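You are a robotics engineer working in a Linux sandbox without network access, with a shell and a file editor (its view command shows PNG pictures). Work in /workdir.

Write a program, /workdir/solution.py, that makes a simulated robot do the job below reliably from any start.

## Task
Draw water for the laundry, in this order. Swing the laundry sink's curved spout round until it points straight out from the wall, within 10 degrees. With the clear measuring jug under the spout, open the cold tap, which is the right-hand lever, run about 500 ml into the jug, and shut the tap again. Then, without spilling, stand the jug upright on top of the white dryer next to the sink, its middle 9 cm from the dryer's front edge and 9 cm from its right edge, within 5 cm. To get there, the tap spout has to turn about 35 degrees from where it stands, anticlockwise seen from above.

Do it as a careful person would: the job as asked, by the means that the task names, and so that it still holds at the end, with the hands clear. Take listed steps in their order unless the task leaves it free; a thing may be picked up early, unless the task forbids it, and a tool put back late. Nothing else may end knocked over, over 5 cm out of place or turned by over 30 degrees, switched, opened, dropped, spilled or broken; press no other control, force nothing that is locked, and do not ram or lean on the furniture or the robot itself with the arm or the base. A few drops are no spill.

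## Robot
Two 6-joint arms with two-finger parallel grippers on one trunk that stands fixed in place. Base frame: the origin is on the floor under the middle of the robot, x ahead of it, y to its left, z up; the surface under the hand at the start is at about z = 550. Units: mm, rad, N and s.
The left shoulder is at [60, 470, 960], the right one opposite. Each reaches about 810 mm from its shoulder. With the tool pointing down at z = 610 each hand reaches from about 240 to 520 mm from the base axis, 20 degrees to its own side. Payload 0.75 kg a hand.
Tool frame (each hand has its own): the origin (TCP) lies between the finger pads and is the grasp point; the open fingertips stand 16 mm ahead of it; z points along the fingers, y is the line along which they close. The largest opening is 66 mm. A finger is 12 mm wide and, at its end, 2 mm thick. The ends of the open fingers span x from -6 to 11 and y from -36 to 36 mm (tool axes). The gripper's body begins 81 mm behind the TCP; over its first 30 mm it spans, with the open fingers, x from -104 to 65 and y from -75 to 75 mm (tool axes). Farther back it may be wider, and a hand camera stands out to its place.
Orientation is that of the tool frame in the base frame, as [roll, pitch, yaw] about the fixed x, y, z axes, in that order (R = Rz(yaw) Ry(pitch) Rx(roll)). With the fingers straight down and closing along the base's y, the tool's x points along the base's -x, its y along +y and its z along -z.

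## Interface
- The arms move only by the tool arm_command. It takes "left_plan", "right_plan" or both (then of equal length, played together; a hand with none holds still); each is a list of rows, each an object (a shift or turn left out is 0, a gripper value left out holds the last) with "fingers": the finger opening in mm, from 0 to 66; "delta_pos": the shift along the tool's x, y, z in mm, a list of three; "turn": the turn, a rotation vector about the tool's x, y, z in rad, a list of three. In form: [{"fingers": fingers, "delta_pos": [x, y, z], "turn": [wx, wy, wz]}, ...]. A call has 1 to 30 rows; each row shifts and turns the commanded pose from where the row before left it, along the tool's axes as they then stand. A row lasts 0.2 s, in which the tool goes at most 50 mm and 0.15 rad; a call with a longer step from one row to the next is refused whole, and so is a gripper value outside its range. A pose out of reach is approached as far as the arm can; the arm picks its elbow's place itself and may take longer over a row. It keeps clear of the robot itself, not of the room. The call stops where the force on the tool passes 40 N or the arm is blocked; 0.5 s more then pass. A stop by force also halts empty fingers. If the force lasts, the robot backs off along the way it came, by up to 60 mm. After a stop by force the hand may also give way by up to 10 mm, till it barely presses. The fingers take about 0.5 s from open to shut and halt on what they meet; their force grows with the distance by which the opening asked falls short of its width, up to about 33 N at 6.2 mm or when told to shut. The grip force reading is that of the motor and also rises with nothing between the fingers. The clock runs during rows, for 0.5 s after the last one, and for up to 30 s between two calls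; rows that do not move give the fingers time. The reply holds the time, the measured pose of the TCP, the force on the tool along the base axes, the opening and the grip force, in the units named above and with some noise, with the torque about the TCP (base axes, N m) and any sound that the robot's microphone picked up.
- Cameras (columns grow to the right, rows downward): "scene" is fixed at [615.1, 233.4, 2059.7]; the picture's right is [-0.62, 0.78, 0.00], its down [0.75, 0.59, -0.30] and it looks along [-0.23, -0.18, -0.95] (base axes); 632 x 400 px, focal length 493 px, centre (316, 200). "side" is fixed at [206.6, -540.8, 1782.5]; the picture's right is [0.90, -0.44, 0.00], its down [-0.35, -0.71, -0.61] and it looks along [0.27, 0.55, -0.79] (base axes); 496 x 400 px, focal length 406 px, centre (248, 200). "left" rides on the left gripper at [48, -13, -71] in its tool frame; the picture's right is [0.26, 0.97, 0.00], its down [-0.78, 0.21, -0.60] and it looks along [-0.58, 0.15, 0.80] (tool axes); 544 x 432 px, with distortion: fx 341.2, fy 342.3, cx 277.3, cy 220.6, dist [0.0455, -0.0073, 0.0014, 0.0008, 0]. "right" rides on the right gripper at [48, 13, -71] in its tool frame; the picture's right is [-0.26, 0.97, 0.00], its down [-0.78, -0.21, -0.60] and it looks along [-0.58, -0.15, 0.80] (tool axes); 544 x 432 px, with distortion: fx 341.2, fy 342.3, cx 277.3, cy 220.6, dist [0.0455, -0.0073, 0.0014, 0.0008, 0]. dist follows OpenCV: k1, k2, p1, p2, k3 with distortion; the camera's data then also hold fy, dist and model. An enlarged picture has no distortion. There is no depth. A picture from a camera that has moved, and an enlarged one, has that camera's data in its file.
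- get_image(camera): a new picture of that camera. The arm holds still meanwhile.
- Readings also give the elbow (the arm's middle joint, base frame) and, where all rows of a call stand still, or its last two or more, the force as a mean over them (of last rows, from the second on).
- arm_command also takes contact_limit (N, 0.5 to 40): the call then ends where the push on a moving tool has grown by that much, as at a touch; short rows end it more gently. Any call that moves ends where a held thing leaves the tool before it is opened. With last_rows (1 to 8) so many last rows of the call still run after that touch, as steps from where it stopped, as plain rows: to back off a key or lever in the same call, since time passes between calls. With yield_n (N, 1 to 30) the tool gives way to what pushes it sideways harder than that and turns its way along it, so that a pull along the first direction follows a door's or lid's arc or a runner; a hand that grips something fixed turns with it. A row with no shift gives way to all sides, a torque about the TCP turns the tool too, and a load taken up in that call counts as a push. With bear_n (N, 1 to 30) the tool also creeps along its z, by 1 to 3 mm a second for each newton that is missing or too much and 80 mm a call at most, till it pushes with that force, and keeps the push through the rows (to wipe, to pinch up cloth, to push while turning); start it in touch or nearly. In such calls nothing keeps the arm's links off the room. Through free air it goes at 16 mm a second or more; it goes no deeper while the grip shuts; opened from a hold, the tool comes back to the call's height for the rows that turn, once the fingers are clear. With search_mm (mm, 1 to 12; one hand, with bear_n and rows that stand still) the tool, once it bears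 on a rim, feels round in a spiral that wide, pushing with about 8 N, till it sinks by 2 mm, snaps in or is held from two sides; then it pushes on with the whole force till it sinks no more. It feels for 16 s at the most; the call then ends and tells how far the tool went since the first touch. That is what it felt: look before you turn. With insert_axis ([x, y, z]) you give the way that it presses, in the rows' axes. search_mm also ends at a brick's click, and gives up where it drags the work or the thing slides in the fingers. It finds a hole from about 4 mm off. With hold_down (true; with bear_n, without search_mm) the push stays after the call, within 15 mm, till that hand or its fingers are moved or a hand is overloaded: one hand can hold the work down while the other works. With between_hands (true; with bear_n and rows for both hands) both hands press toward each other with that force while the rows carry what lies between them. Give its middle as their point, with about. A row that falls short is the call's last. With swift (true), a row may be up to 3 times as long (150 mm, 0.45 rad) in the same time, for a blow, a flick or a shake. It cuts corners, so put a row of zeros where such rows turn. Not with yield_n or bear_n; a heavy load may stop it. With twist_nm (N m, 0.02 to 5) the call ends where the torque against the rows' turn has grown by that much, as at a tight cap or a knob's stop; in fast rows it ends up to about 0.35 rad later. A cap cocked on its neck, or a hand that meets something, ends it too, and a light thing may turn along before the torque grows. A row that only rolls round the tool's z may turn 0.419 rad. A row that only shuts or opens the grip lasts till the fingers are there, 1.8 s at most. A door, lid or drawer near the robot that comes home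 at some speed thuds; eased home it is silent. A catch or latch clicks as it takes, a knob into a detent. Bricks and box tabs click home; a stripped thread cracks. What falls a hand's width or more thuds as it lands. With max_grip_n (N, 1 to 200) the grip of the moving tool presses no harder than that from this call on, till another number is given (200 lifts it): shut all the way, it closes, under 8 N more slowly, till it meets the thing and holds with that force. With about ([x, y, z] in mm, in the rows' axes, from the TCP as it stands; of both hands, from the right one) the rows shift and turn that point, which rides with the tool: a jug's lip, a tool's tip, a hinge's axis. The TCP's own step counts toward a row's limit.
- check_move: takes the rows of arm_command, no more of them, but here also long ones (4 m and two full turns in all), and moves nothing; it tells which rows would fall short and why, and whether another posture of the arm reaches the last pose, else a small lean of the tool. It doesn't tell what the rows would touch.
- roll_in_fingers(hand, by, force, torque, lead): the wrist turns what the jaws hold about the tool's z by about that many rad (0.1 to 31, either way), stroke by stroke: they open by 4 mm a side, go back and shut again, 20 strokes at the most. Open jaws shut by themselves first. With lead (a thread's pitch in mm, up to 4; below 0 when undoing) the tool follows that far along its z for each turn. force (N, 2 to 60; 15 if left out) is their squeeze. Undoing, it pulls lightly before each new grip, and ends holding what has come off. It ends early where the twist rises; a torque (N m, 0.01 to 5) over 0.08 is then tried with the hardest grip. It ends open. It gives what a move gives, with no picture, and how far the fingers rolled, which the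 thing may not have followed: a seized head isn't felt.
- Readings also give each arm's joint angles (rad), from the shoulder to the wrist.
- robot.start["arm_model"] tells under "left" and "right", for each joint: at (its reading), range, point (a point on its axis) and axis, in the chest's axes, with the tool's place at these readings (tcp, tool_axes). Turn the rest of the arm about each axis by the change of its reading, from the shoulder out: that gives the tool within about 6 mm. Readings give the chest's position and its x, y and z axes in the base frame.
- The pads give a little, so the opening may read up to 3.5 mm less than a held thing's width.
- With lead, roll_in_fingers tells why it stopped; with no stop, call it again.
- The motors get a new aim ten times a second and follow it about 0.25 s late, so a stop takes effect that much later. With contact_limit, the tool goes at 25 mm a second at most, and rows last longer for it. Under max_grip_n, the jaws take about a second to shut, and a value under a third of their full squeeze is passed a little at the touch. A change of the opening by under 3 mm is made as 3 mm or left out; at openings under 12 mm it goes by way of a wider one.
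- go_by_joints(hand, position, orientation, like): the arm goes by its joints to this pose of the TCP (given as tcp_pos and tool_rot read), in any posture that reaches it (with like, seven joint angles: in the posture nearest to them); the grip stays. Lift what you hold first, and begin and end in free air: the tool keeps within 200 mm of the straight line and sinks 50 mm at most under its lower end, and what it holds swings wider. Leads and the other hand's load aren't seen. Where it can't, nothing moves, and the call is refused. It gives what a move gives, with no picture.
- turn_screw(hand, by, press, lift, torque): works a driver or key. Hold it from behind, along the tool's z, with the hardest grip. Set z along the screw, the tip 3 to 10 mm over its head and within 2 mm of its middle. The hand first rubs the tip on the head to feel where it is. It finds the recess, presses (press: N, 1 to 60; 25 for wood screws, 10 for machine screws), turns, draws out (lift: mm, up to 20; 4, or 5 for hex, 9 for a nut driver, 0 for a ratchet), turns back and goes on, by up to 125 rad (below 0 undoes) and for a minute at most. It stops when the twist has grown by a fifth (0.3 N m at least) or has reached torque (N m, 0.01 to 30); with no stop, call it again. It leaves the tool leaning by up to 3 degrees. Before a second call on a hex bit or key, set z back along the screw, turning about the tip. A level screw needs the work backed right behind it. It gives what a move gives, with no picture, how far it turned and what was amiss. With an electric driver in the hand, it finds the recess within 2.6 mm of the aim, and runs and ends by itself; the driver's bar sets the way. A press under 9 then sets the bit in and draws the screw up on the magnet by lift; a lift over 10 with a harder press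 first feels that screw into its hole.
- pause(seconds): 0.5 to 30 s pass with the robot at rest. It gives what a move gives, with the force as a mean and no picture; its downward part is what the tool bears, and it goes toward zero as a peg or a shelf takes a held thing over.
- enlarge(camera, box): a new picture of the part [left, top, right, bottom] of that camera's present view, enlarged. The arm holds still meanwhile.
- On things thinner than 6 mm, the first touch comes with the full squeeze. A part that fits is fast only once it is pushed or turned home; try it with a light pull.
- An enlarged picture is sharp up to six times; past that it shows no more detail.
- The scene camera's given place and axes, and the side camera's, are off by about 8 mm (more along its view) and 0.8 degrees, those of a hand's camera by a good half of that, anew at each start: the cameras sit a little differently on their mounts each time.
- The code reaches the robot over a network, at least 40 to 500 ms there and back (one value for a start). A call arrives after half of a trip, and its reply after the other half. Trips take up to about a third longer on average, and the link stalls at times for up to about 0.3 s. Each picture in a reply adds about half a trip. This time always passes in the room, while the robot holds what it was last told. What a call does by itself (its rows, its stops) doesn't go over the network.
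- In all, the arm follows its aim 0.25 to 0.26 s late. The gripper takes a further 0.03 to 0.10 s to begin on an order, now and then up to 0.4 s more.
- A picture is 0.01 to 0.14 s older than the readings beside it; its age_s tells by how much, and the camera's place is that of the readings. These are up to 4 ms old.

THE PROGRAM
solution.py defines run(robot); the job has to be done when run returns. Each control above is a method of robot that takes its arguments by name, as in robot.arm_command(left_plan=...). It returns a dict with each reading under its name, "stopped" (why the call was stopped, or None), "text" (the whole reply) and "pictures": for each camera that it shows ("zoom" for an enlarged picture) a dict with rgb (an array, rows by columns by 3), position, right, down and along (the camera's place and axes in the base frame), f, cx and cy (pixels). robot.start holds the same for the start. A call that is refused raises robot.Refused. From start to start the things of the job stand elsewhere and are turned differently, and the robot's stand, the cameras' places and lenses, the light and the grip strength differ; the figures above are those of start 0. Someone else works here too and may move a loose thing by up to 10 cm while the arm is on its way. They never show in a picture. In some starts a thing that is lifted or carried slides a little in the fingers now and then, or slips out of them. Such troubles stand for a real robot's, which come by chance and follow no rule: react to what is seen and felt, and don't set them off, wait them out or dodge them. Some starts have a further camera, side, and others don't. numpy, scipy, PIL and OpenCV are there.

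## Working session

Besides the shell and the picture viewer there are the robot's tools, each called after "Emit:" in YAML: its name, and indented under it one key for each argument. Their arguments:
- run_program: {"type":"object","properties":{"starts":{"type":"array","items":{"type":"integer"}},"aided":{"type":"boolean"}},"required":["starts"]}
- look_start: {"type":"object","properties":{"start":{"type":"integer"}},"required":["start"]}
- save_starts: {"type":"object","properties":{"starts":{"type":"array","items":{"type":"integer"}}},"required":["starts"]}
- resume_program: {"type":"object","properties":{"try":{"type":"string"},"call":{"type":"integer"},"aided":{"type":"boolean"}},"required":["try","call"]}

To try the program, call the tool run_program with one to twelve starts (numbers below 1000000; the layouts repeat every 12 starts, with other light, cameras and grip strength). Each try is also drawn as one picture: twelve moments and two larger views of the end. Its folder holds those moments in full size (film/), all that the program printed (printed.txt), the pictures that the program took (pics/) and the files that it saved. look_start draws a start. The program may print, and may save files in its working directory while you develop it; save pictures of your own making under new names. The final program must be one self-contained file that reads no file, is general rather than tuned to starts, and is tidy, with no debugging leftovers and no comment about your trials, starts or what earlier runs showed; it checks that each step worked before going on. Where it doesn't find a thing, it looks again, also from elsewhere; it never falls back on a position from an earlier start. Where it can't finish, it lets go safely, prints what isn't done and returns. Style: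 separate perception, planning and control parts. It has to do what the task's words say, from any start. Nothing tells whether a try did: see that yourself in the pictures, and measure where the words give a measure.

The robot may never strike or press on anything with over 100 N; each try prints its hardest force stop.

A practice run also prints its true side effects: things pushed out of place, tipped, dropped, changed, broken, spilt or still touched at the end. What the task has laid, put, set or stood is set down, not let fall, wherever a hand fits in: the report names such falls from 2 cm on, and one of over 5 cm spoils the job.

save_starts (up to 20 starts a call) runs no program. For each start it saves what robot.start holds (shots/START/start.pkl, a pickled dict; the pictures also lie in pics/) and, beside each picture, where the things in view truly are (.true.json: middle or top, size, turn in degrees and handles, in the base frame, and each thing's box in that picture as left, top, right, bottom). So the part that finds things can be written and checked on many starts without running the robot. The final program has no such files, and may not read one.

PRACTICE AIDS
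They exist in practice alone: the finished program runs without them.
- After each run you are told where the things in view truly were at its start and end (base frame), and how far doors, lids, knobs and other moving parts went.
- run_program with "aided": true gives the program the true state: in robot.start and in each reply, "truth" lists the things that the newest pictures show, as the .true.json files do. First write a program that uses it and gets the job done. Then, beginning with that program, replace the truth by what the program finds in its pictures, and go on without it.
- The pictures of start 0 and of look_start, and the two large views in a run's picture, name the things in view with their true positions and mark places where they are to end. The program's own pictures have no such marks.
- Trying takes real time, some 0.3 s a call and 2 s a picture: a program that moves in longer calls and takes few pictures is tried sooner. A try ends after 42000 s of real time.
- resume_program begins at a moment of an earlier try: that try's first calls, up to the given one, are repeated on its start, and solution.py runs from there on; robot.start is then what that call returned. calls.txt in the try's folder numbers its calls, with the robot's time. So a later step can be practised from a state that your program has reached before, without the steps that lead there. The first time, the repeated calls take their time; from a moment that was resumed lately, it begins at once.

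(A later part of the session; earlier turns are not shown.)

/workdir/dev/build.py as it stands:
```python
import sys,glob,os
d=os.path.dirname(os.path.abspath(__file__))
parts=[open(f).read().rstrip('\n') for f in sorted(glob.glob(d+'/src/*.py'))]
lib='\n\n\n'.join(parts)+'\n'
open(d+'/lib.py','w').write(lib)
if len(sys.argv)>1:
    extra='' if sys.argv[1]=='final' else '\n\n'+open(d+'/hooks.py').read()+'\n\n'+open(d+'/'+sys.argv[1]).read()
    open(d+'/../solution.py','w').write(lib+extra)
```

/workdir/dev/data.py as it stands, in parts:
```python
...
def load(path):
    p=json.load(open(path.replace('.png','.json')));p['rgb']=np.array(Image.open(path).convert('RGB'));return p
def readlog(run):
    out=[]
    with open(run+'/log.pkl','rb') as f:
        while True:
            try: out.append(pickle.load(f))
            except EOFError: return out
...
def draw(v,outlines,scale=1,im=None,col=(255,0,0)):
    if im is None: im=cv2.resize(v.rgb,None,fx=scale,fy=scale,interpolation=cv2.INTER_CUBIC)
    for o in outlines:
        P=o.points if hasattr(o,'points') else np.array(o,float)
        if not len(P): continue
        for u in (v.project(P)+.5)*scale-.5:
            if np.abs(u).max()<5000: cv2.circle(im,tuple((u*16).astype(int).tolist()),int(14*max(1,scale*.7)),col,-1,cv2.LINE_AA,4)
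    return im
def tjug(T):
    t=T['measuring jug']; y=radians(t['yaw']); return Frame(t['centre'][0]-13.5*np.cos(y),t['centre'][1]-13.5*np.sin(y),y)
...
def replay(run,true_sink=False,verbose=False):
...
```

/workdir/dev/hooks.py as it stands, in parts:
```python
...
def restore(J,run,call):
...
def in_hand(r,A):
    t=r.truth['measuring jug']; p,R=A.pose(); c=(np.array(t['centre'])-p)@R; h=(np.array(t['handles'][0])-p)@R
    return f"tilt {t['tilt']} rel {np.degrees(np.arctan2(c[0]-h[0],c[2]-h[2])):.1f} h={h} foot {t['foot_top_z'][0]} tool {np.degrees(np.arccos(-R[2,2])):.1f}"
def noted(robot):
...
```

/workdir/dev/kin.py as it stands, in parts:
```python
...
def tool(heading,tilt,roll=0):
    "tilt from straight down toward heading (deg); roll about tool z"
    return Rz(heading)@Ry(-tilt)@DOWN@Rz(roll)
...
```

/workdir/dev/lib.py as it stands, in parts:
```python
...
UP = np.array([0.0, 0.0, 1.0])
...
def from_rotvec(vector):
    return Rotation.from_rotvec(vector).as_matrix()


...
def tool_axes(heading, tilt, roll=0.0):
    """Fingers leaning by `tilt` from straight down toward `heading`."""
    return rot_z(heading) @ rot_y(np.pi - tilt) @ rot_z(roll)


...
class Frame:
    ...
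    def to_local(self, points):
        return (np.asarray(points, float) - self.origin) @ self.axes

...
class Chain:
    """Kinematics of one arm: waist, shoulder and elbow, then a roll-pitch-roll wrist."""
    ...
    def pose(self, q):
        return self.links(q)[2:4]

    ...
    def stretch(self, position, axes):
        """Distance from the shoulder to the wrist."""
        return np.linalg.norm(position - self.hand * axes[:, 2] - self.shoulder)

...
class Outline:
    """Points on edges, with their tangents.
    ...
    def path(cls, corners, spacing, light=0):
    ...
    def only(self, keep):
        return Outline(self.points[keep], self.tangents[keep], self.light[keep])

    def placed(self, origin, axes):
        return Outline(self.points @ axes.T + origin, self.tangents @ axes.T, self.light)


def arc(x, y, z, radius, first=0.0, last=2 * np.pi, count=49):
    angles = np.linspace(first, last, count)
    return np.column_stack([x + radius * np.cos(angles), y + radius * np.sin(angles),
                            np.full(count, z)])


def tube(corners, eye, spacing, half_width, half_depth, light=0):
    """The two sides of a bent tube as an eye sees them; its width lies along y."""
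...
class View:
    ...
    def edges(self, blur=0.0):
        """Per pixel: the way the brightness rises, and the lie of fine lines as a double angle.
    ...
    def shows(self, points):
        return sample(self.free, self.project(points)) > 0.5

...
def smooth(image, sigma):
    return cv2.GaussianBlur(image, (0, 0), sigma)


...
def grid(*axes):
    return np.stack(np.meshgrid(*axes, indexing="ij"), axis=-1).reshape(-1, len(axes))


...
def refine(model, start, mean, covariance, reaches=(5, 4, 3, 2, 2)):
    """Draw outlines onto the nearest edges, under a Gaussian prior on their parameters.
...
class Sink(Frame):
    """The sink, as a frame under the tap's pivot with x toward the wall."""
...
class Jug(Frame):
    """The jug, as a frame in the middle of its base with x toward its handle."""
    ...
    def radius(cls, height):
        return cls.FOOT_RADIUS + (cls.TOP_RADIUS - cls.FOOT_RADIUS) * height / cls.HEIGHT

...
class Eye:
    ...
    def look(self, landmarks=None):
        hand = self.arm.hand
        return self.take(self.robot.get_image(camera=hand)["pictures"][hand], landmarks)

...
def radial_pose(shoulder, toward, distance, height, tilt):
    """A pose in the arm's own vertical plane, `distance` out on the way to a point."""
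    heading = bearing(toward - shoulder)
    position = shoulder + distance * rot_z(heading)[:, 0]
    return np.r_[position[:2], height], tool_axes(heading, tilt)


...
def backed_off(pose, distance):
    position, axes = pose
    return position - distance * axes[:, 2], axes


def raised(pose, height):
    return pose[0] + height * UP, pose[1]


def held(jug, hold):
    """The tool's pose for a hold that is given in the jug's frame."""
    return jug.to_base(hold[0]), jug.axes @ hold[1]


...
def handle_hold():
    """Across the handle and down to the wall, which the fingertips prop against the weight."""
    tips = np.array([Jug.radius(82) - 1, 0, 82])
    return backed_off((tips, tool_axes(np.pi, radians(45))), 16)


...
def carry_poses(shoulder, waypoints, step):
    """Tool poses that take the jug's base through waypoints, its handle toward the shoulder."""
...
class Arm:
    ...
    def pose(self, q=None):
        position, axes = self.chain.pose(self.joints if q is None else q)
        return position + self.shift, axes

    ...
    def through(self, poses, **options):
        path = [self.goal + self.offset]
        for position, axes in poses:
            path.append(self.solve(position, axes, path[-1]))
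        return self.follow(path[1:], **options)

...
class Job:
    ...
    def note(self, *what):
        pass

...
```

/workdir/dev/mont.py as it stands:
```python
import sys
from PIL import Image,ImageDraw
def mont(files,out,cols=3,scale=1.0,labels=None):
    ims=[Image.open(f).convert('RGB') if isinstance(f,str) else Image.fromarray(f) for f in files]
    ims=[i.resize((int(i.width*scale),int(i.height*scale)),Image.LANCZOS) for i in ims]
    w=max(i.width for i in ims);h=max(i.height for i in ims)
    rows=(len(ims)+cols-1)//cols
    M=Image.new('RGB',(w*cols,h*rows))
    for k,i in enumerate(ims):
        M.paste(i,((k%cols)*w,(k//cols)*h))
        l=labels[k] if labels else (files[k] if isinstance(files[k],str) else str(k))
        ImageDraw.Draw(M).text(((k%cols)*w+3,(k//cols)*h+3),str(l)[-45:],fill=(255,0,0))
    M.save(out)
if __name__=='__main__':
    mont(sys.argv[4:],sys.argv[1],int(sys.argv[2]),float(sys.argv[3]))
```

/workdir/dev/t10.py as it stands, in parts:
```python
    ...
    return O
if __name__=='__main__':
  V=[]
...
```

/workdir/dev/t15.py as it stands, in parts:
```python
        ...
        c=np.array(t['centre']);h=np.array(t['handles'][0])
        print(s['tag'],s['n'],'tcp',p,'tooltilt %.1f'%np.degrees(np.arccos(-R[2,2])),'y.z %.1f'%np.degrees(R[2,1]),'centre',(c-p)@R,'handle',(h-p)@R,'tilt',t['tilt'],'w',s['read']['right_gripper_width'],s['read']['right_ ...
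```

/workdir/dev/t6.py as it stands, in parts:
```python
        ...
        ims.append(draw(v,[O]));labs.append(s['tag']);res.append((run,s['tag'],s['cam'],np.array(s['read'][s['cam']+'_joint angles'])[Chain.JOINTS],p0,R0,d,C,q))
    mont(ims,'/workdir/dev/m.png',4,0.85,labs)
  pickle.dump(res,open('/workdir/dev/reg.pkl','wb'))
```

```bash
cd /workdir; cat > dev/x_hold2.py <<'E'
def run(robot):
    r,J=noted(robot); restore(J,'014_start10',130)
    arm=J.arm
    t=_pickle.load(open('/workdir/dev/jug.pkl','rb')); jug=Jug(*t)
    J.eye.look()
    arm.weight = J.JUG_WEIGHT + J.volume * 0.00981
    arm.weight_at = (np.array([0, 0, 45]) - handle_hold()[0]) @ handle_hold()[1]
    for k in range(4):
        arm.through([raised(held(jug, handle_hold()), 4 * i+12*k) for i in range(1, 4)]); J.note('lifted')
    for d in (-4,0,-8,0,8,0):
        j=Jug(t[0],t[1],t[2]+radians(d),t[3]+48)
        arm.through([held(j,handle_hold())]); J.note('lifted',d)
        if r.truth['measuring jug']['tilt']>8: return
    low = jug.origin + 48 * UP
    inner = radial_pose(arm.shoulder, jug.origin, 445, 0, 0)[0]
    high = Sink.RIM + 60
    P=carry_poses(arm.shoulder,[low, inner + 720 * UP, inner + high * UP],12)+carry_poses(arm.shoulder,[inner + high * UP, np.r_[J.spot[:2], high+20]],12)
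    P=P+P[::-1]
    for i in range(0,len(P),20):
        arm.through(P[i:i+20]); J.note('carried')
        if r.truth['measuring jug']['tilt']>8: break
    J.eye.look()
E
python3 dev/build.py x_hold2.py
```

```text
(no output)
```

Emit:
resume_program:
  try: "014_start10"
  call: 130
  aided: true

```text
start 10: the program ran to its end; ended at 133 s after 11 calls; force stops 0; side effects: measuring jug is still touched; picture: runs/018_start10/film.png
truly, at the start (base frame, mm): tap spout middle [733.0, -275.0, 1130.0], turned to -35.0 degrees (shut 0.0, open 60.0); measuring jug middle [593.0, -353.0, 622.0], turned -90.0 degrees; tumble dryer top top [535.0, 360.0, 850.0], turned -90.0 degrees; hand towel middle [552.0, 498.0, 861.0], its own corners [[401.0, 600.0, 853.0], [399.0, 593.0, 859.0], [396.0, 585.0, 864.0], [415.0, 599.0, 870.0]], 26% lying open; tumble dryer water tank middle [318.0, 548.0, 768.0], slid to 0.0 (shut 0.0, open 200.0); tumble dryer program dial middle [236.0, 365.0, 776.0], turned to 0.0 degrees (shut 0.0, open 315.0)
truly, at the end (base frame, mm): tap spout middle [719.0, -322.0, 1130.0], turned to 1.2 degrees (shut 0.0, open 60.0); measuring jug middle [598.0, -321.0, 642.0], turned -156.0 degrees; tumble dryer top top [535.0, 360.0, 850.0], turned -90.0 degrees; cold tap middle [795.0, -384.0, 931.0], turned to 6.1 degrees (shut 0.0, open 85.0); hot tap middle [797.0, -256.0, 931.0], turned to 0.0 degrees (shut 0.0, open 85.0); hand towel middle [552.0, 498.0, 861.0], its own corners [[401.0, 600.0, 853.0], [399.0, 593.0, 859.0], [396.0, 585.0, 864.0], [415.0, 599.0, 870.0]], 26% lying open; tumble dryer water tank middle [318.0, 548.0, 768.0], slid to 0.0 (shut 0.0, open 200.0); plug middle [794.0, -74.0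, 873.0], turned -90.0 degrees; tumble dryer program dial middle [236.0, 365.0, 776.0], turned to 0.0 degrees (shut 0.0, open 315.0)
truly, parts that move: tap spout turns from 0 (shut) to 60 (open) degrees: -35 at the start, -35 to 1.2 on the way, 1.2 at the end; tumble dryer water tank slides from 0 (shut) to 200 (open) mm: 0 at the start, 0 to 0 on the way, 0 at the end; tumble dryer program dial turns from 0 (shut) to 315 (open) degrees: 0 at the start, 0 to 0 on the way, 0 at the end; cold tap turns from 0 (shut) to 85 (open) degrees: 6.1 at the start, 6.1 to 6.1 on the way, 6.1 at the end; hot tap turns from 0 (shut) to 85 (open) degrees: 0 at the start, 0 to 0 on the way, 0 at the end
```

```bash
cd /workdir; cut -c1-125 runs/018*/notes.txt
```

```text
123.5 #132 lifted tilt 1 rel -39.1 h=[28.   3.1 -3.2] foot 550.0 tool 44.5 | e=[-5.  -0.3 -6. ] F=[  9.   1. -26.] w=14.1 q=[
124.7 #133 lifted tilt 7 rel -30.8 h=[39.   0.8  5.6] foot 546.0 tool 47.1 | e=[ 6.2  5.1 11.1] F=[  9.   2. -15.] w=16.4 q=[
126.0 #134 lifted tilt 6 rel -32.5 h=[45.   2.2 11. ] foot 549.0 tool 46.7 | e=[4.1 4.  5. ] F=[ 10.   2. -25.] w=16.9 q=[12,
127.2 #135 lifted tilt 6 rel -32.5 h=[44.9  2.3 10.8] foot 562.0 tool 46.8 | e=[4.2 3.8 5.8] F=[ 11.   2. -25.] w=16.9 q=[12,
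128.0 #136 lifted -4 tilt 6 rel -32.5 h=[45.2  2.5 11. ] foot 561.0 tool 46.7 | e=[4.4 2.1 5.2] F=[ 12.   1. -24.] w=16.9 q=[
128.8 #137 lifted 0 tilt 6 rel -32.4 h=[43.9  1.7 10.7] foot 564.0 tool 46.9 | e=[4.4 3.8 7. ] F=[-8. -1. -4.] w=16.9 q=[12, 
129.8 #138 lifted -8 tilt 6 rel -32.5 h=[45.4  4.  10. ] foot 562.0 tool 46.9 | e=[4.4 2.  5.7] F=[ 11.   3. -25.] w=16.9 q=[
130.9 #139 lifted 0 tilt 6 rel -32.3 h=[44.6  2.6 10.5] foot 564.0 tool 47.0 | e=[5.3 4.4 7.4] F=[-9. -1. -3.] w=16.9 q=[12, 
131.9 #140 lifted 8 tilt 5 rel -31.7 h=[44.6  0.8 10.3] foot 572.0 tool 47.6 | e=[ 7.5  4.7 13.6] F=[-11.  -1.   2.] w=16.9 q
133.1 #141 lifted 0 tilt 9 rel -28.5 h=[44.   2.2  8.3] foot 556.0 tool 47.0 | e=[5.1 4.4 7.5] F=[ 11.   0. -22.] w=16.9 q=[1
```

```bash
cd /workdir; cat > dev/x_hold2.py <<'E'
def run(robot):
    r,J=noted(robot); restore(J,'014_start8',121)
    arm=J.arm
    J.eye.look()
    jug=J.jug
    arm.weight = J.JUG_WEIGHT + J.volume * 0.00981
    arm.weight_at = (np.array([0, 0, 45]) - handle_hold()[0]) @ handle_hold()[1]
    arm.through([raised(held(jug, handle_hold()), 4 * i) for i in range(1, 10)]); J.note('lifted')
    low = jug.origin + 40 * UP
    inner = radial_pose(arm.shoulder, jug.origin, 445, 0, 0)[0]
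    high = Sink.RIM + 60
    P=carry_poses(arm.shoulder,[low, inner + 720 * UP, inner + high * UP],12)+carry_poses(arm.shoulder,[inner + high * UP, np.r_[J.spot[:2], high+20]],12)
    P=P+P[::-1]+P
    last=None
    for i in range(0,len(P),5):
        arm.through(P[i:i+5]); s=in_hand(r,arm); rel=float(s.split()[3])
        if last is None or abs(rel-last)>1.5: J.note('carried',i); last=rel
        if r.truth['measuring jug']['tilt']>24: break
    J.note('carried','end',i)
E
python3 dev/build.py x_hold2.py
```

```text
(no output)
```

Emit:
resume_program:
  try: "014_start8"
  call: 121
  aided: true

```text
start 8: the program ran to its end; ended at 199 s after 52 calls; force stops 6, the hardest at 48 N; side effects: measuring jug is still touched; picture: runs/019_start8/film.png
truly, at the start (base frame, mm): tap spout middle [733.0, -225.0, 1130.0], turned to -35.0 degrees (shut 0.0, open 60.0); measuring jug middle [615.0, -270.0, 622.0], turned 180.0 degrees; tumble dryer top top [535.0, 410.0, 850.0], turned -90.0 degrees; hand towel middle [552.0, 548.0, 861.0], its own corners [[401.0, 650.0, 853.0], [399.0, 643.0, 859.0], [397.0, 635.0, 864.0], [415.0, 649.0, 870.0]], 26% lying open; tumble dryer program dial middle [236.0, 415.0, 776.0], turned to 0.0 degrees (shut 0.0, open 315.0); tumble dryer water tank middle [318.0, 598.0, 768.0], slid to 0.0 (shut 0.0, open 200.0)
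truly, at the end (base frame, mm): tap spout middle [719.0, -272.0, 1130.0], turned to 1.3 degrees (shut 0.0, open 60.0); measuring jug middle [327.0, 202.0, 1037.0], turned -110.0 degrees; tumble dryer top top [535.0, 410.0, 850.0], turned -90.0 degrees; hand towel middle [552.0, 248.0, 861.0], its own corners [[401.0, 350.0, 853.0], [399.0, 343.0, 859.0], [396.0, 335.0, 864.0], [415.0, 349.0, 870.0]], 26% lying open; tumble dryer program dial middle [236.0, 415.0, 776.0], turned to 0.0 degrees (shut 0.0, open 315.0); hand towel middle [552.0, 548.0, 861.0], its own corners [[401.0, 650.0, 853.0], [399.0, 643.0, 859.0], [397.0, 635.0, 864.0], [415.0, 649.0, 870.0]], 26% lying open; tumble dryer water tank middle [318.0, 598.0, 768.0], slid to 0.0 (shut 0.0, open 200.0)
truly, parts that move: tap spout turns from 0 (shut) to 60 (open) degrees: -35 at the start, -35.3 to 3.6 on the way, 1.3 at the end; tumble dryer program dial turns from 0 (shut) to 315 (open) degrees: 0 at the start, 0 to 0 on the way, 0 at the end; tumble dryer water tank slides from 0 (shut) to 200 (open) mm: 0 at the start, 0 to 0 on the way, 0 at the end; hot tap turns from 0 (shut) to 85 (open) degrees: 0 at the start, 0 to 0 on the way, 0 at the end; cold tap turns from 0 (shut) to 85 (open) degrees: 0 at the start, 0 to 37.6 on the way, 3.8 at the end
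STOP 141 carried stopped in row 3 (right hand): the force on the tool passed its limit at 40 N (the readings are from after the stop); the commanded pose is now the measured one
STOP 142 carried stopped in row 3 (right hand): the force on the tool passed its limit at 48 N (the readings are from after the stop); the commanded pose is now the measured one
STOP 143 carried stopped in row 4 (right hand): the force on the tool passed its limit at 40 N (the readings are from after the stop); the commanded pose is now the measured one
STOP 144 carried stopped in row 3 (right hand): the force on the tool passed its limit at 40 N (the readings are from after the stop); the commanded pose is now the measured one
```

Emit:
resume_program:
  try: "014_start8"
  call: 121
  aided: true

```text
start 8: the program ran to its end; ended at 199 s after 52 calls; force stops 4, the hardest at 44 N; side effects: measuring jug is still touched; picture: runs/020_start8/film.png
truly, at the start (base frame, mm): tap spout middle [733.0, -225.0, 1130.0], turned to -35.0 degrees (shut 0.0, open 60.0); measuring jug middle [615.0, -270.0, 622.0], turned 180.0 degrees; tumble dryer top top [535.0, 410.0, 850.0], turned -90.0 degrees; hand towel middle [552.0, 548.0, 861.0], its own corners [[401.0, 650.0, 853.0], [399.0, 643.0, 859.0], [397.0, 635.0, 864.0], [415.0, 649.0, 870.0]], 26% lying open; tumble dryer program dial middle [236.0, 415.0, 776.0], turned to 0.0 degrees (shut 0.0, open 315.0); tumble dryer water tank middle [318.0, 598.0, 768.0], slid to 0.0 (shut 0.0, open 200.0)
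truly, at the end (base frame, mm): tap spout middle [719.0, -272.0, 1130.0], turned to 1.3 degrees (shut 0.0, open 60.0); measuring jug middle [334.0, 158.0, 1000.0], turned -113.0 degrees; tumble dryer top top [535.0, 410.0, 850.0], turned -90.0 degrees; hand towel middle [552.0, 248.0, 861.0], its own corners [[401.0, 350.0, 853.0], [399.0, 343.0, 859.0], [396.0, 335.0, 864.0], [415.0, 349.0, 870.0]], 26% lying open; hand towel middle [552.0, 548.0, 861.0], its own corners [[401.0, 650.0, 853.0], [399.0, 643.0, 859.0], [397.0, 635.0, 864.0], [415.0, 649.0, 870.0]], 26% lying open; tumble dryer program dial middle [236.0, 415.0, 776.0], turned to 0.0 degrees (shut 0.0, open 315.0); tumble dryer water tank middle [318.0, 598.0, 768.0], slid to 0.0 (shut 0.0, open 200.0)
truly, parts that move: tap spout turns from 0 (shut) to 60 (open) degrees: -35 at the start, -35 to 1.3 on the way, 1.3 at the end; tumble dryer program dial turns from 0 (shut) to 315 (open) degrees: 0 at the start, 0 to 0 on the way, 0 at the end; tumble dryer water tank slides from 0 (shut) to 200 (open) mm: 0 at the start, 0 to 0 on the way, 0 at the end; cold tap turns from 0 (shut) to 85 (open) degrees: 3.8 at the start, 3.8 to 3.8 on the way, 3.8 at the end; hot tap turns from 0 (shut) to 85 (open) degrees: 0 at the start, 0 to 0 on the way, 0 at the end
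STOP 141 carried stopped in row 3 (right hand): the force on the tool passed its limit at 40 N (the readings are from after the stop); the commanded pose is now the measured one
STOP 142 carried stopped in row 2 (right hand): the force on the tool passed its limit at 40 N (the readings are from after the stop); the commanded pose is now the measured one
STOP 172 carried stopped in row 5 (right hand): the force on the tool passed its limit at 40 N (the readings are from after the stop); the commanded pose is now the measured one
STOP 173 carried stopped in row 3 (right hand): the force on the tool passed its limit at 44 N (the readings are from after the stop); the commanded pose is now the measured one
```

```bash
cd /workdir; cut -c1-125 runs/019*/notes.txt; echo; cut -c1-125 runs/020*/notes.txt
```

```text
118.8 #123 lifted tilt 1 rel -39.7 h=[12.9  0.3  9.4] foot 586.0 tool 46.1 | e=[2.2 1.4 1.5] F=[  8.   4. -25.] w=14.0 q=[19,
120.4 #124 carried 0 tilt 1 rel -39.4 h=[13.3  0.8  8.5] foot 625.0 tool 46.3 | e=[3.5 2.4 3.7] F=[ 12.   4. -22.] w=14.0 q=[
149.9 #143 carried 95 tilt 3 rel -49.9 h=[ 12.3 -17.5   9.6] foot 853.0 tool 38.0 | e=[0. 0. 0.] F=[ -8. -17.  -8.] w=14.0 q=
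151.1 #144 carried 100 tilt 4 rel -52.2 h=[ 11.6 -16.1   8.5] foot 840.0 tool 36.4 | e=[0. 0. 0.] F=[ -8. -15.  -6.] w=13.7 q
164.8 #152 carried 140 tilt 12 rel -48.2 h=[14.9  3.4 13.9] foot 783.0 tool 48.1 | e=[ 8.3 12.2 13.5] F=[ 2. -0.  3.] w=13.7 
176.1 #159 carried 175 tilt 9 rel -46.2 h=[14.1  3.  13.3] foot 692.0 tool 47.3 | e=[ 7.1 13.5  4.7] F=[ 10.   4. -24.] w=13.
197.5 #172 carried 240 tilt 6 rel -42.1 h=[ 18.4 -17.7  14.2] foot 952.0 tool 48.7 | e=[ 0.2  8.9 25.2] F=[-10. -24. -14.] w=
198.9 #173 carried end 245 tilt 6 rel -42.8 h=[ 20.  -18.6  14.6] foot 955.0 tool 48.6 | e=[ 0.3  9.  27.4] F=[-11. -29. -16.

118.8 #123 lifted tilt 5 rel -33.1 h=[27.7  0.6 21.9] foot 551.0 tool 46.2 | e=[2.5 1.6 1.8] F=[  9.   3. -25.] w=16.4 q=[19,
120.4 #124 carried 0 tilt 5 rel -33.6 h=[28.6  1.5 21.6] foot 590.0 tool 46.4 | e=[3.8 2.1 3.9] F=[ 12.   4. -22.] w=16.4 q=[
140.3 #136 carried 60 tilt 9 rel -27.9 h=[ 28.7 -11.5  19.5] foot 898.0 tool 47.7 | e=[ 1.6  2.3 13.4] F=[-10. -15. -12.] w=1
143.6 #138 carried 70 tilt 12 rel -24.9 h=[ 30.7 -16.   18.1] foot 896.0 tool 47.7 | e=[ 0.2  2.1 15.7] F=[-10. -20. -10.] w=
154.3 #145 carried 105 tilt 11 rel -26.5 h=[28.4 -8.  19.9] foot 887.0 tool 48.3 | e=[ 3.6  7.  11.2] F=[12. 15. -6.] w=16.4 
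179.0 #161 carried 185 tilt 14 rel -22.9 h=[27.   6.4 16.3] foot 860.0 tool 47.5 | e=[ 10.6   7.4 116.6] F=[  4.   1. -18.] w
187.2 #166 carried 210 tilt 17 rel -20.0 h=[26.5 -2.6 15.9] foot 986.0 tool 48.2 | e=[  4.9   7.2 125.4] F=[-10.  -9. -17.] w
198.7 #173 carried end 245 tilt 23 rel -19.0 h=[ 28.1 -17.3  13.6] foot 896.0 tool 42.0 | e=[0. 0. 0.] F=[ -9. -21. -14.] w=1
```

```bash
cd /workdir; for s in 8 1 10; do echo == $s; sed -n '/fill_jug/,/take_jug/p' runs/014_start$s/notes.txt | grep -v ' water' | cut -c1-150;  grep ' water' runs/014_start$s/notes.txt | awk '{printf "%s:%d ",$1,$4}'; echo; done; python3 - <<'E'
import sys; sys.path.insert(0,'/workdir/dev')
from data import *
st=pickle.load(open('shots/8/start.pkl','rb')); print(np.degrees(st['arm_model']['right']['range']))
c=Chain(st,'right'); print(c.upper,c.forearm,c.hand)
for q3 in (33,45,50,56,62,70,80): 
    q=radians([0,30,q3,0,30,0]); print(q3,c.stretch(*c.pose(q)).round())
L=readlog('runs/014_start8'); print([t for t in L[62][4]['truth']])
E
```

```text
== 8
 53.7 #49 fill_jug | e=[-0.6 -1.2 -6.9] F=[13.  6. -7.] w=65.9 q=[23, 17, 109, -1, 55, 2]
 61.2 #53 jug [-187.4   -9.6] yaw -160 0.57 true [-190.3  -11.4] yaw -160 tilt 0
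 61.2 #54 lever -1.50 0.88 true 0.0
 68.3 #59 gripped | e=[-1.8  4.8 -1.6] F=[20.  3. -4.] w=10.9 q=[6, 52, 54, -75, -20, 73]
 68.3 #59 lead [ 0.  35.2] true 0.0 | e=[-1.8  4.8 -1.6] F=[20.  3. -4.] w=10.9 q=[6, 52, 54, -75, -20, 73]
 70.2 #60 lead [29.8  3.2] true 36.4 | e=[0. 0. 0.] F=[-25.  -3.   0.] w=10.9 q=[6, 44, 71, -55, -23, 46]
 71.0 #61 lead [33.   3.6] true 35.6 | e=[1.  5.7 0.5] F=[26.  8. -2.] w=11.3 q=[6, 44, 71, -53, -23, 47]
 72.1 #62 lead [31.2  1.8] true 37.6 | e=[0. 0. 0.] F=[-6. -1.  0.] w=11.7 q=[6, 44, 72, -51, -24, 45]
 86.2 #90 lead [ 31.2 -32.4] true 37.4 | e=[0.5 0.  1. ] F=[-3.  0.  1.] w=11.3 q=[6, 44, 72, -51, -24, 45]
 87.8 #91 lead [-1.2  1.1] true 3.3 | e=[-2.   5.8  3.9] F=[-29.  -4.   6.] w=9.4 q=[6, 52, 54, -76, -19, 75]
 88.6 #92 lead [-0.1  1.1] true 3.1 | e=[-0.5  6.6  3.4] F=[21.  6. -5.] w=9.4 q=[6, 52, 54, -75, -19, 75]
 89.5 #93 closed true 3.6 | e=[0.2 6.1 4.1] F=[27.  7. -8.] w=9.4 q=[6, 52, 54, -74, -19, 73]
 93.3 #96 lever 2.50 0.92 true 3.8
 97.8 #99 take_jug | e=[-1.6  0.7 -6.2] F=[-4.  0. -3.] w=65.9 q=[10, -3, 108, -1, 56, 2]
72.1:84 73.2:117 74.2:145 75.2:165 76.2:201 77.2:237 78.2:261 79.2:293 80.2:317 81.2:345 82.2:369 83.2:403 84.2:420 85.2:492 93.3:518 
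== 1
 82.6 #79 fill_jug | e=[-1.2 -0.8 -6.7] F=[13.  8. -6.] w=66.0 q=[27, 17, 109, 2, 56, 0]
 90.2 #83 jug [-194.1   -4.4] yaw -160 0.64 true [-197.3   -6.4] yaw -160 tilt 0
 90.2 #84 lever -1.75 0.95 true 0.0
 97.4 #89 gripped | e=[-0.9  1.  -2. ] F=[10.  3. -3.] w=10.7 q=[8, 56, 46, -85, -17, 87]
 97.4 #89 lead [ 0.  35.8] true 0.2 | e=[-0.9  1.  -2. ] F=[10.  3. -3.] w=10.7 q=[8, 56, 46, -85, -17, 87]
 99.2 #90 lead [25.2  7.8] true 31.4 | e=[0. 0. 0.] F=[-20.  -5.   2.] w=11.1 q=[9, 48, 63, -59, -19, 52]
100.4 #91 lead [27.2  5.8] true 34.0 | e=[0. 0. 0.] F=[-8. -2.  0.] w=11.4 q=[9, 48, 64, -56, -20, 49]
101.6 #92 lead [27.3  5.7] true 34.3 | e=[0. 0. 0.] F=[11.  4. -1.] w=11.6 q=[9, 48, 65, -56, -20, 49]
116.9 #121 lead [ 28.1 -29.9] true 35.4 | e=[0.1 0.1 0.6] F=[ 6.  3. -0.] w=11.3 q=[9, 47, 65, -55, -20, 48]
118.5 #122 lead [-1.7  2.3] true 3.1 | e=[-0.8  2.6  4.2] F=[-26.  -4.   9.] w=9.2 q=[8, 57, 44, -89, -17, 90]
119.3 #123 lead [0.6 1.4] true 3.8 | e=[1.  2.5 3.9] F=[ 24.   4. -10.] w=9.0 q=[8, 56, 45, -85, -17, 87]
120.2 #124 closed true 5.2 | e=[1.  3.6 3.9] F=[ 25.   6. -10.] w=9.0 q=[8, 56, 46, -83, -17, 84]
123.2 #127 lever 3.50 0.97 true 5.3
128.2 #130 take_jug | e=[-1.   0.1 -5.5] F=[-4.  0. -1.] w=66.0 q=[13, -3, 108, 2, 57, 0]
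102.8:113 103.8:137 104.8:161 105.8:197 106.8:229 107.8:257 108.8:277 109.8:333 110.8:337 111.8:369 112.8:381 113.9:411 114.9:449 115.9:483 123.2:527 
== 10
 62.1 #60 fill_jug | e=[-1.9 -0.1 -5.6] F=[14.  6. -4.] w=65.9 q=[19, 17, 109, -2, 54, 0]
 69.6 #64 jug [-186.1    2.4] yaw -157 0.73 true [-189.6    1.3] yaw -157 tilt 0
 69.6 #65 lever 0.00 0.97 true 0.0
 76.6 #70 gripped | e=[-1.4  4.2 -3.4] F=[17.  3. -2.] w=11.2 q=[2, 50, 59, -71, -21, 65]
 76.6 #70 lead [ 0.  35.6] true 0.0 | e=[-1.4  4.2 -3.4] F=[17.  3. -2.] w=11.2 q=[2, 50, 59, -71, -21, 65]
 78.7 #71 lead [32.3  0.7] true 41.1 | e=[0. 0. 0.] F=[-12.   0.   0.] w=10.6 q=[2, 42, 76, -51, -25, 39]
 92.8 #99 lead [ 32.3 -34. ] true 40.6 | e=[ 0.9  0.1 -0.8] F=[-6.  0.  1.] w=10.6 q=[2, 43, 75, -52, -25, 40]
 94.4 #100 lead [-1.7  3.1] true 1.9 | e=[-0.3  5.6  0.1] F=[-32.  -2.   4.] w=9.4 q=[2, 50, 57, -73, -21, 70]
 95.2 #101 lead [1.4 2.6] true 2.1 | e=[3.  5.6 0.5] F=[27.  6. -7.] w=9.2 q=[2, 50, 58, -71, -21, 67]
 96.1 #102 closed true 5.7 | e=[2.6 5.4 0.8] F=[30.  7. -7.] w=9.1 q=[2, 49, 59, -69, -22, 64]
 99.1 #105 lever 5.50 0.98 true 6.1
103.3 #108 take_jug | e=[-2.5  0.4 -5.5] F=[10.  1. -2.] w=65.9 q=[7, -3, 108, -2, 55, -1]
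78.7:29 79.6:55 80.6:91 81.8:117 82.8:141 83.8:197 84.8:229 85.8:265 86.9:305 87.9:325 88.9:369 89.9:390 90.8:377 91.9:449 99.1:523 
[[-175.  175.]
 [-104.   70.]
 [   0.    0.]
 [   2.  178.]
 [-175.  175.]
 [-105.  126.]
 [-175.  175.]]
[ 59.5  -0.  300. ] 300.02996517014765 199.80693181168664
33 595.0
45 580.0
50 571.0
56 560.0
62 547.0
70 528.0
80 500.0
[{'name': 'tap spout', 'centre': [719.0, -272.0, 1130.0], 'handles': [[607.0, -274.0, 1093.0]], 'moves': 'turns', 'axis': [0.0, 0.0, 1.0], 'pivot': [797.0, -270.0, 950.0], 'now': 1.3, 'shut_open': [0.0, 60.0]}, {'name': 'measuring jug', 'centre': [594.0, -286.0, 622.0], 'size': [173.0, 120.0, 145.0], 'yaw': -160.0, 'tilt': 0, 'foot_top_z': [550.0, 695.0], 'handles': [[518.0, -314.0, 630.0]]}, {'name': 'tumble dryer top', 'top': [535.0, 410.0, 850.0], 'size': [580.0, 550.0], 'yaw': -90.0}, {'name': 'cold tap', 'centre': [784.0, -334.0, 927.0], 'handles': [[757.0, -342.0, 962.0]], 'moves': 'turns', 'axis': [0.0, -1.0, 0.0], 'pivot': [797.0, -311.0, 910.0], 'now': 37.6, 'shut_open': [0.0, 85.0]}, {'name': 'hot tap', 'centre': [797.0, -206.0, 931.0], 'handles': [[797.0, -198.0, 975.0]], 'moves': 'turns', 'axis': [0.0, -1.0, 0.0], 'pivot': [797.0, -229.0, 910.0], 'now': 0.0, 'shut_open': [0.0, 85.0]}, {'name': 'hand towel', 'centre': [552.0, 248.0, 861.0], 'corners': [[696.0, 150.0, 860.0], [704.0, 347.0, 864.0], [401.0, 350.0, 853.0], [405.0, 149.0, 853.0]], 'top_z': 883.0, 'own_corners': [[401.0, 350.0, 853.0], [399.0, 343.0, 859.0], [396.0, 335.0, 864.0], [415.0, 349.0, 870.0]], 'lies_open': 0.26}, {'name': 'plug', 'centre': [814.0, -50.0, 873.0], 'size': [68.0, 68.0, 27.0], 'yaw': -90.0, 'tilt': 0, 'foot_top_z': [860.0, 887.0], 'handles': [[814.0, -50.0, 882.0]]}]
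```

```bash
cd /workdir; cat > dev/t16.py <<'E'
import sys; sys.path.insert(0,'/workdir/dev')
from data import *
import time
def hold_of(tilt,height,gap=0.,side=0.,roll=0.):
    tips=np.array([Jug.radius(height)+gap,side,height])
    return backed_off((tips,from_rotvec([roll,0,0])@tool_axes(np.pi,tilt)),16)
def held_outline(eye,tool,seat,level):
    position,axes=hold_of(*seat)
    axes=tool[1]@axes.T; origin=tool[0]-axes@position
    body=Jug.body((eye-origin)@axes,Jug.LIP).placed(origin,axes)
    return body+Outline.path(arc(*(origin+level*axes[:,2]),Jug.radius(level)-Jug.WALL),6)
def find_seat(view,tool,level):
    seats=grid(radians(np.arange(33,86,2.0)),np.arange(72,132,2.0),[-1.0,2.0],[0.],[0.])
    def score(seat,blur):
        o=held_outline(view.position,tool,seat,level); return view.score(o,blur)
    sc=np.array([score(s,4.0) for s in seats]); best=seats[sc.argmax()]
    def model(seat,guess):
        return [(view,held_outline(view.position,tool,seat,level).only(view.shows(held_outline(view.position,tool,guess,level).points)))]
    seat,_,match=refine(model,best,best,np.diag([radians(4),4,2,3,radians(2)])**2,(9,7,5,4,3,2))
    return seat,match,best
if __name__=='__main__':
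  ims=[]
  for run,first in (('013_start8',132),('014_start8',121),('014_start1',152),('014_start10',130)):
    sink,S,E=replay('runs/'+run,true_sink=True)
    for s in S:
        if s['cam']=='right' and not s['zoom'] and s['n']>first and s['read']['right_gripper_width']<30:
            t0=time.time();v=s['view'];seat,match,best=find_seat(v,s['pose'],69.5)
            print(run,s['n'],'true',s['truth']['measuring jug']['tilt'],'tilt %.1f'%np.degrees(seat[0]),seat[1:4],'roll %.1f match %.2f'%(np.degrees(seat[4]),match),np.degrees(best[0]).round(),best[1:3],'%.1fs'%(time.time()-t0))
            ims.append(draw(v,[held_outline(v.position,s['pose'],seat,69.5)]))
  mont(ims,'dev/m.png',4,0.8)
E
python3 dev/t16.py
```

```text
013_start8 133 true 0 tilt 41.7 [120.8   4.2  -0.2] roll 0.9 match 0.33 41.0 [120.   2.] 0.8s
013_start8 135 true 0 tilt 42.1 [119.1   3.2  -0.6] roll 1.0 match 0.25 41.0 [120.   2.] 0.8s
013_start8 140 true 11 tilt 49.4 [95.8 -0.7  0.1] roll 1.5 match 0.32 49.0 [98.  2.] 0.9s
013_start8 143 true 35 tilt 87.7 [102.7   1.3   1.3] roll 1.4 match 0.41 85.0 [106.   2.] 0.8s
013_start8 146 true 35 tilt 78.0 [104.8  -0.7   0.6] roll -0.8 match 0.41 79.0 [102.   2.] 0.8s
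014_start8 122 true 0 tilt 41.4 [119.3   3.5   0.8] roll 1.0 match 0.32 41.0 [120.   2.] 0.8s
014_start1 153 true 0 tilt 32.3 [85.3 -3.2 -0.6] roll 2.8 match 0.31 33.0 [86. -1.] 0.8s
014_start10 131 true 0 tilt 44.0 [112.6   3.   -0.4] roll 0.5 match 0.20 43.0 [114.   2.] 0.9s
```

View /workdir/dev/m.png

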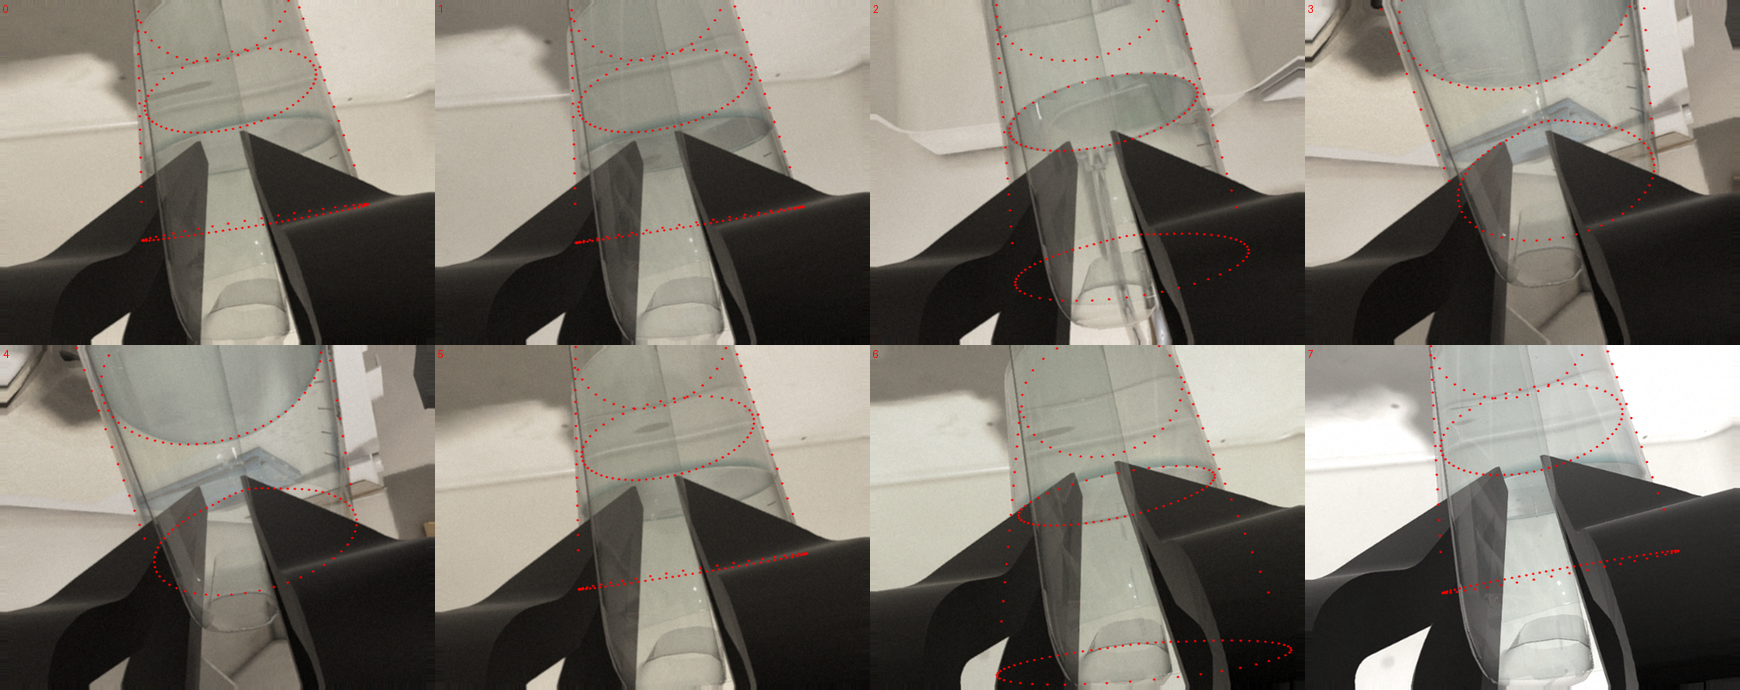

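```bash
cd /workdir; cat > dev/t17.py <<'E'
from t16 import *
ims=[]
sink,S,E=replay('runs/013_start8',true_sink=True)
for s in S:
    if s['cam']=='right' and not s['zoom'] and s['n'] in(131,135,140,146):
        v=s['view'];seat={131:(45,82,1),135:(45,82,1),140:(56,84,0),146:(80,92,0)}[s['n']];seat=(radians(seat[0]),*seat[1:])
        position,axes=hold_of(*seat);axes=s['pose'][1]@axes.T; origin=s['pose'][0]-axes@position
        H=tube(Jug.HANDLE,(v.position-origin)@axes,3,12,4.5).placed(origin,axes)
        print('camera in jug',(v.position-origin)@axes)
        ims.append(draw(v,[held_outline(v.position,s['pose'],seat,69.5),H]))
        e=v.edges();ims.append(np.uint8(np.dstack([np.hypot(e[...,2],e[...,3])*255]*3)))
        c=np.log(smooth(v.rgb.astype(np.float32),1.2)+4);ims.append(np.uint8(np.dstack([np.clip((c[...,1]-c[...,0]+.05)*1200,0,255)]*3)))
mont(ims,'dev/m.png',3,0.8)
E
cd dev; sed -i "s#'runs/#'/workdir/runs/#; s#'dev/m.png'#'/workdir/dev/m.png'#" t17.py; python3 t17.py
```

```text
camera in jug [153.  -13.1 105.1]
camera in jug [152.9 -13.  105.6]
camera in jug [155.  -13.2  88.1]
camera in jug [148.9 -12.8  55.5]
```

View /workdir/dev/m.png

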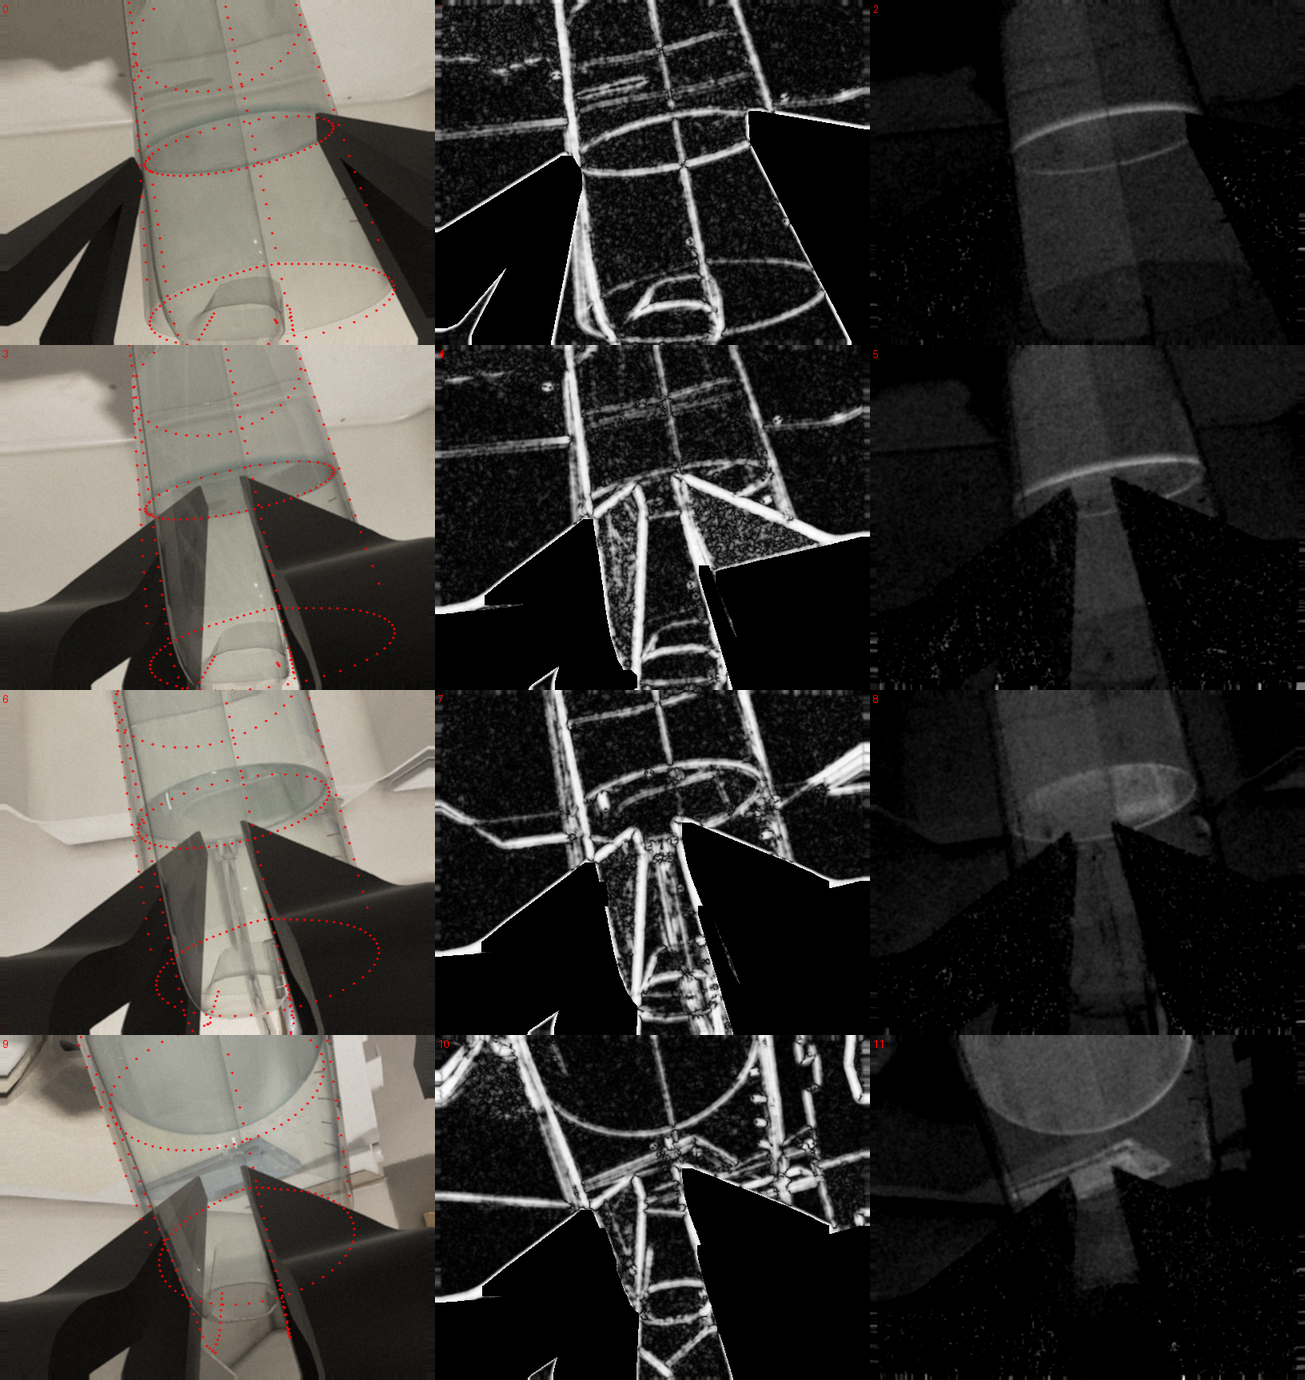

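```bash
cd /workdir/dev; cat > t18.py <<'E'
from t16 import *
for run,n in (('013_start8',131),('014_start8',120),('014_start1',151),('014_start10',129)):
    sink,S,E=replay('/workdir/runs/'+run,true_sink=True)
    s=[s for s in S if s['n']==n][0]; v=s['view']; t=tjug(s['truth']); 
    def O(p,eye):
        J=Jug(p[0],p[1],p[2],551+p[3]); e=J.to_local(eye)
        body=Jug.body(e,12); body=body.only(body.points[:,2]>8)
        h=tube([[p[4],0,118],[p[4]+p[5],0,40]],e,4,p[6],p[7])
        a=np.linspace(0,2*np.pi,25); ring=Outline.path(np.column_stack([np.full(25,58.5),p[9]*np.cos(a),p[8]+p[10]*np.sin(a)]),1.5)
        w=Outline.path(arc(0,0,p[11],Jug.radius(p[11])-2.5),6)
        return (body+h+ring+w).placed(J.origin,J.axes)
    p0=np.array([*t.origin[:2],t.yaw,0,95,-2,11,4.5,134,11,4.5,69.5])
    p,_,m=refine(lambda p,g:[(v,O(p,v.position).only(v.shows(O(g,v.position).points)))],p0,p0,np.diag([2,2,.02,2,.5,.5,2,.3,3,2,2,2])**2,(12,9,7,5,4,3,2))
    print(run,(p-p0)[:4],p[4:].round(2).tolist(),round(m,2))
im=draw(v,[O(p,v.position)],2); Image.fromarray(im).save('m.png')
E
python3 t18.py
```

```text
013_start8 [ 1.7  4.4  0.  -0.1] [95.06, -2.02, 12.65, 4.5, 131.91, 9.81, 4.13, 72.63] 0.5
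014_start8 [ 1.1  4.1  0.  -0.9] [94.99, -2.05, 12.97, 4.5, 132.02, 8.79, 4.33, 72.87] 0.53
014_start1 [ 3.8  0.8  0.  -0. ] [95.04, -2.05, 11.47, 4.5, 132.65, 11.16, 5.0, 76.88] 0.57
014_start10 [2.8 0.7 0.  2. ] [95.08, -1.94, 11.26, 4.5, 131.43, 11.5, 3.89, 67.25] 0.52
```

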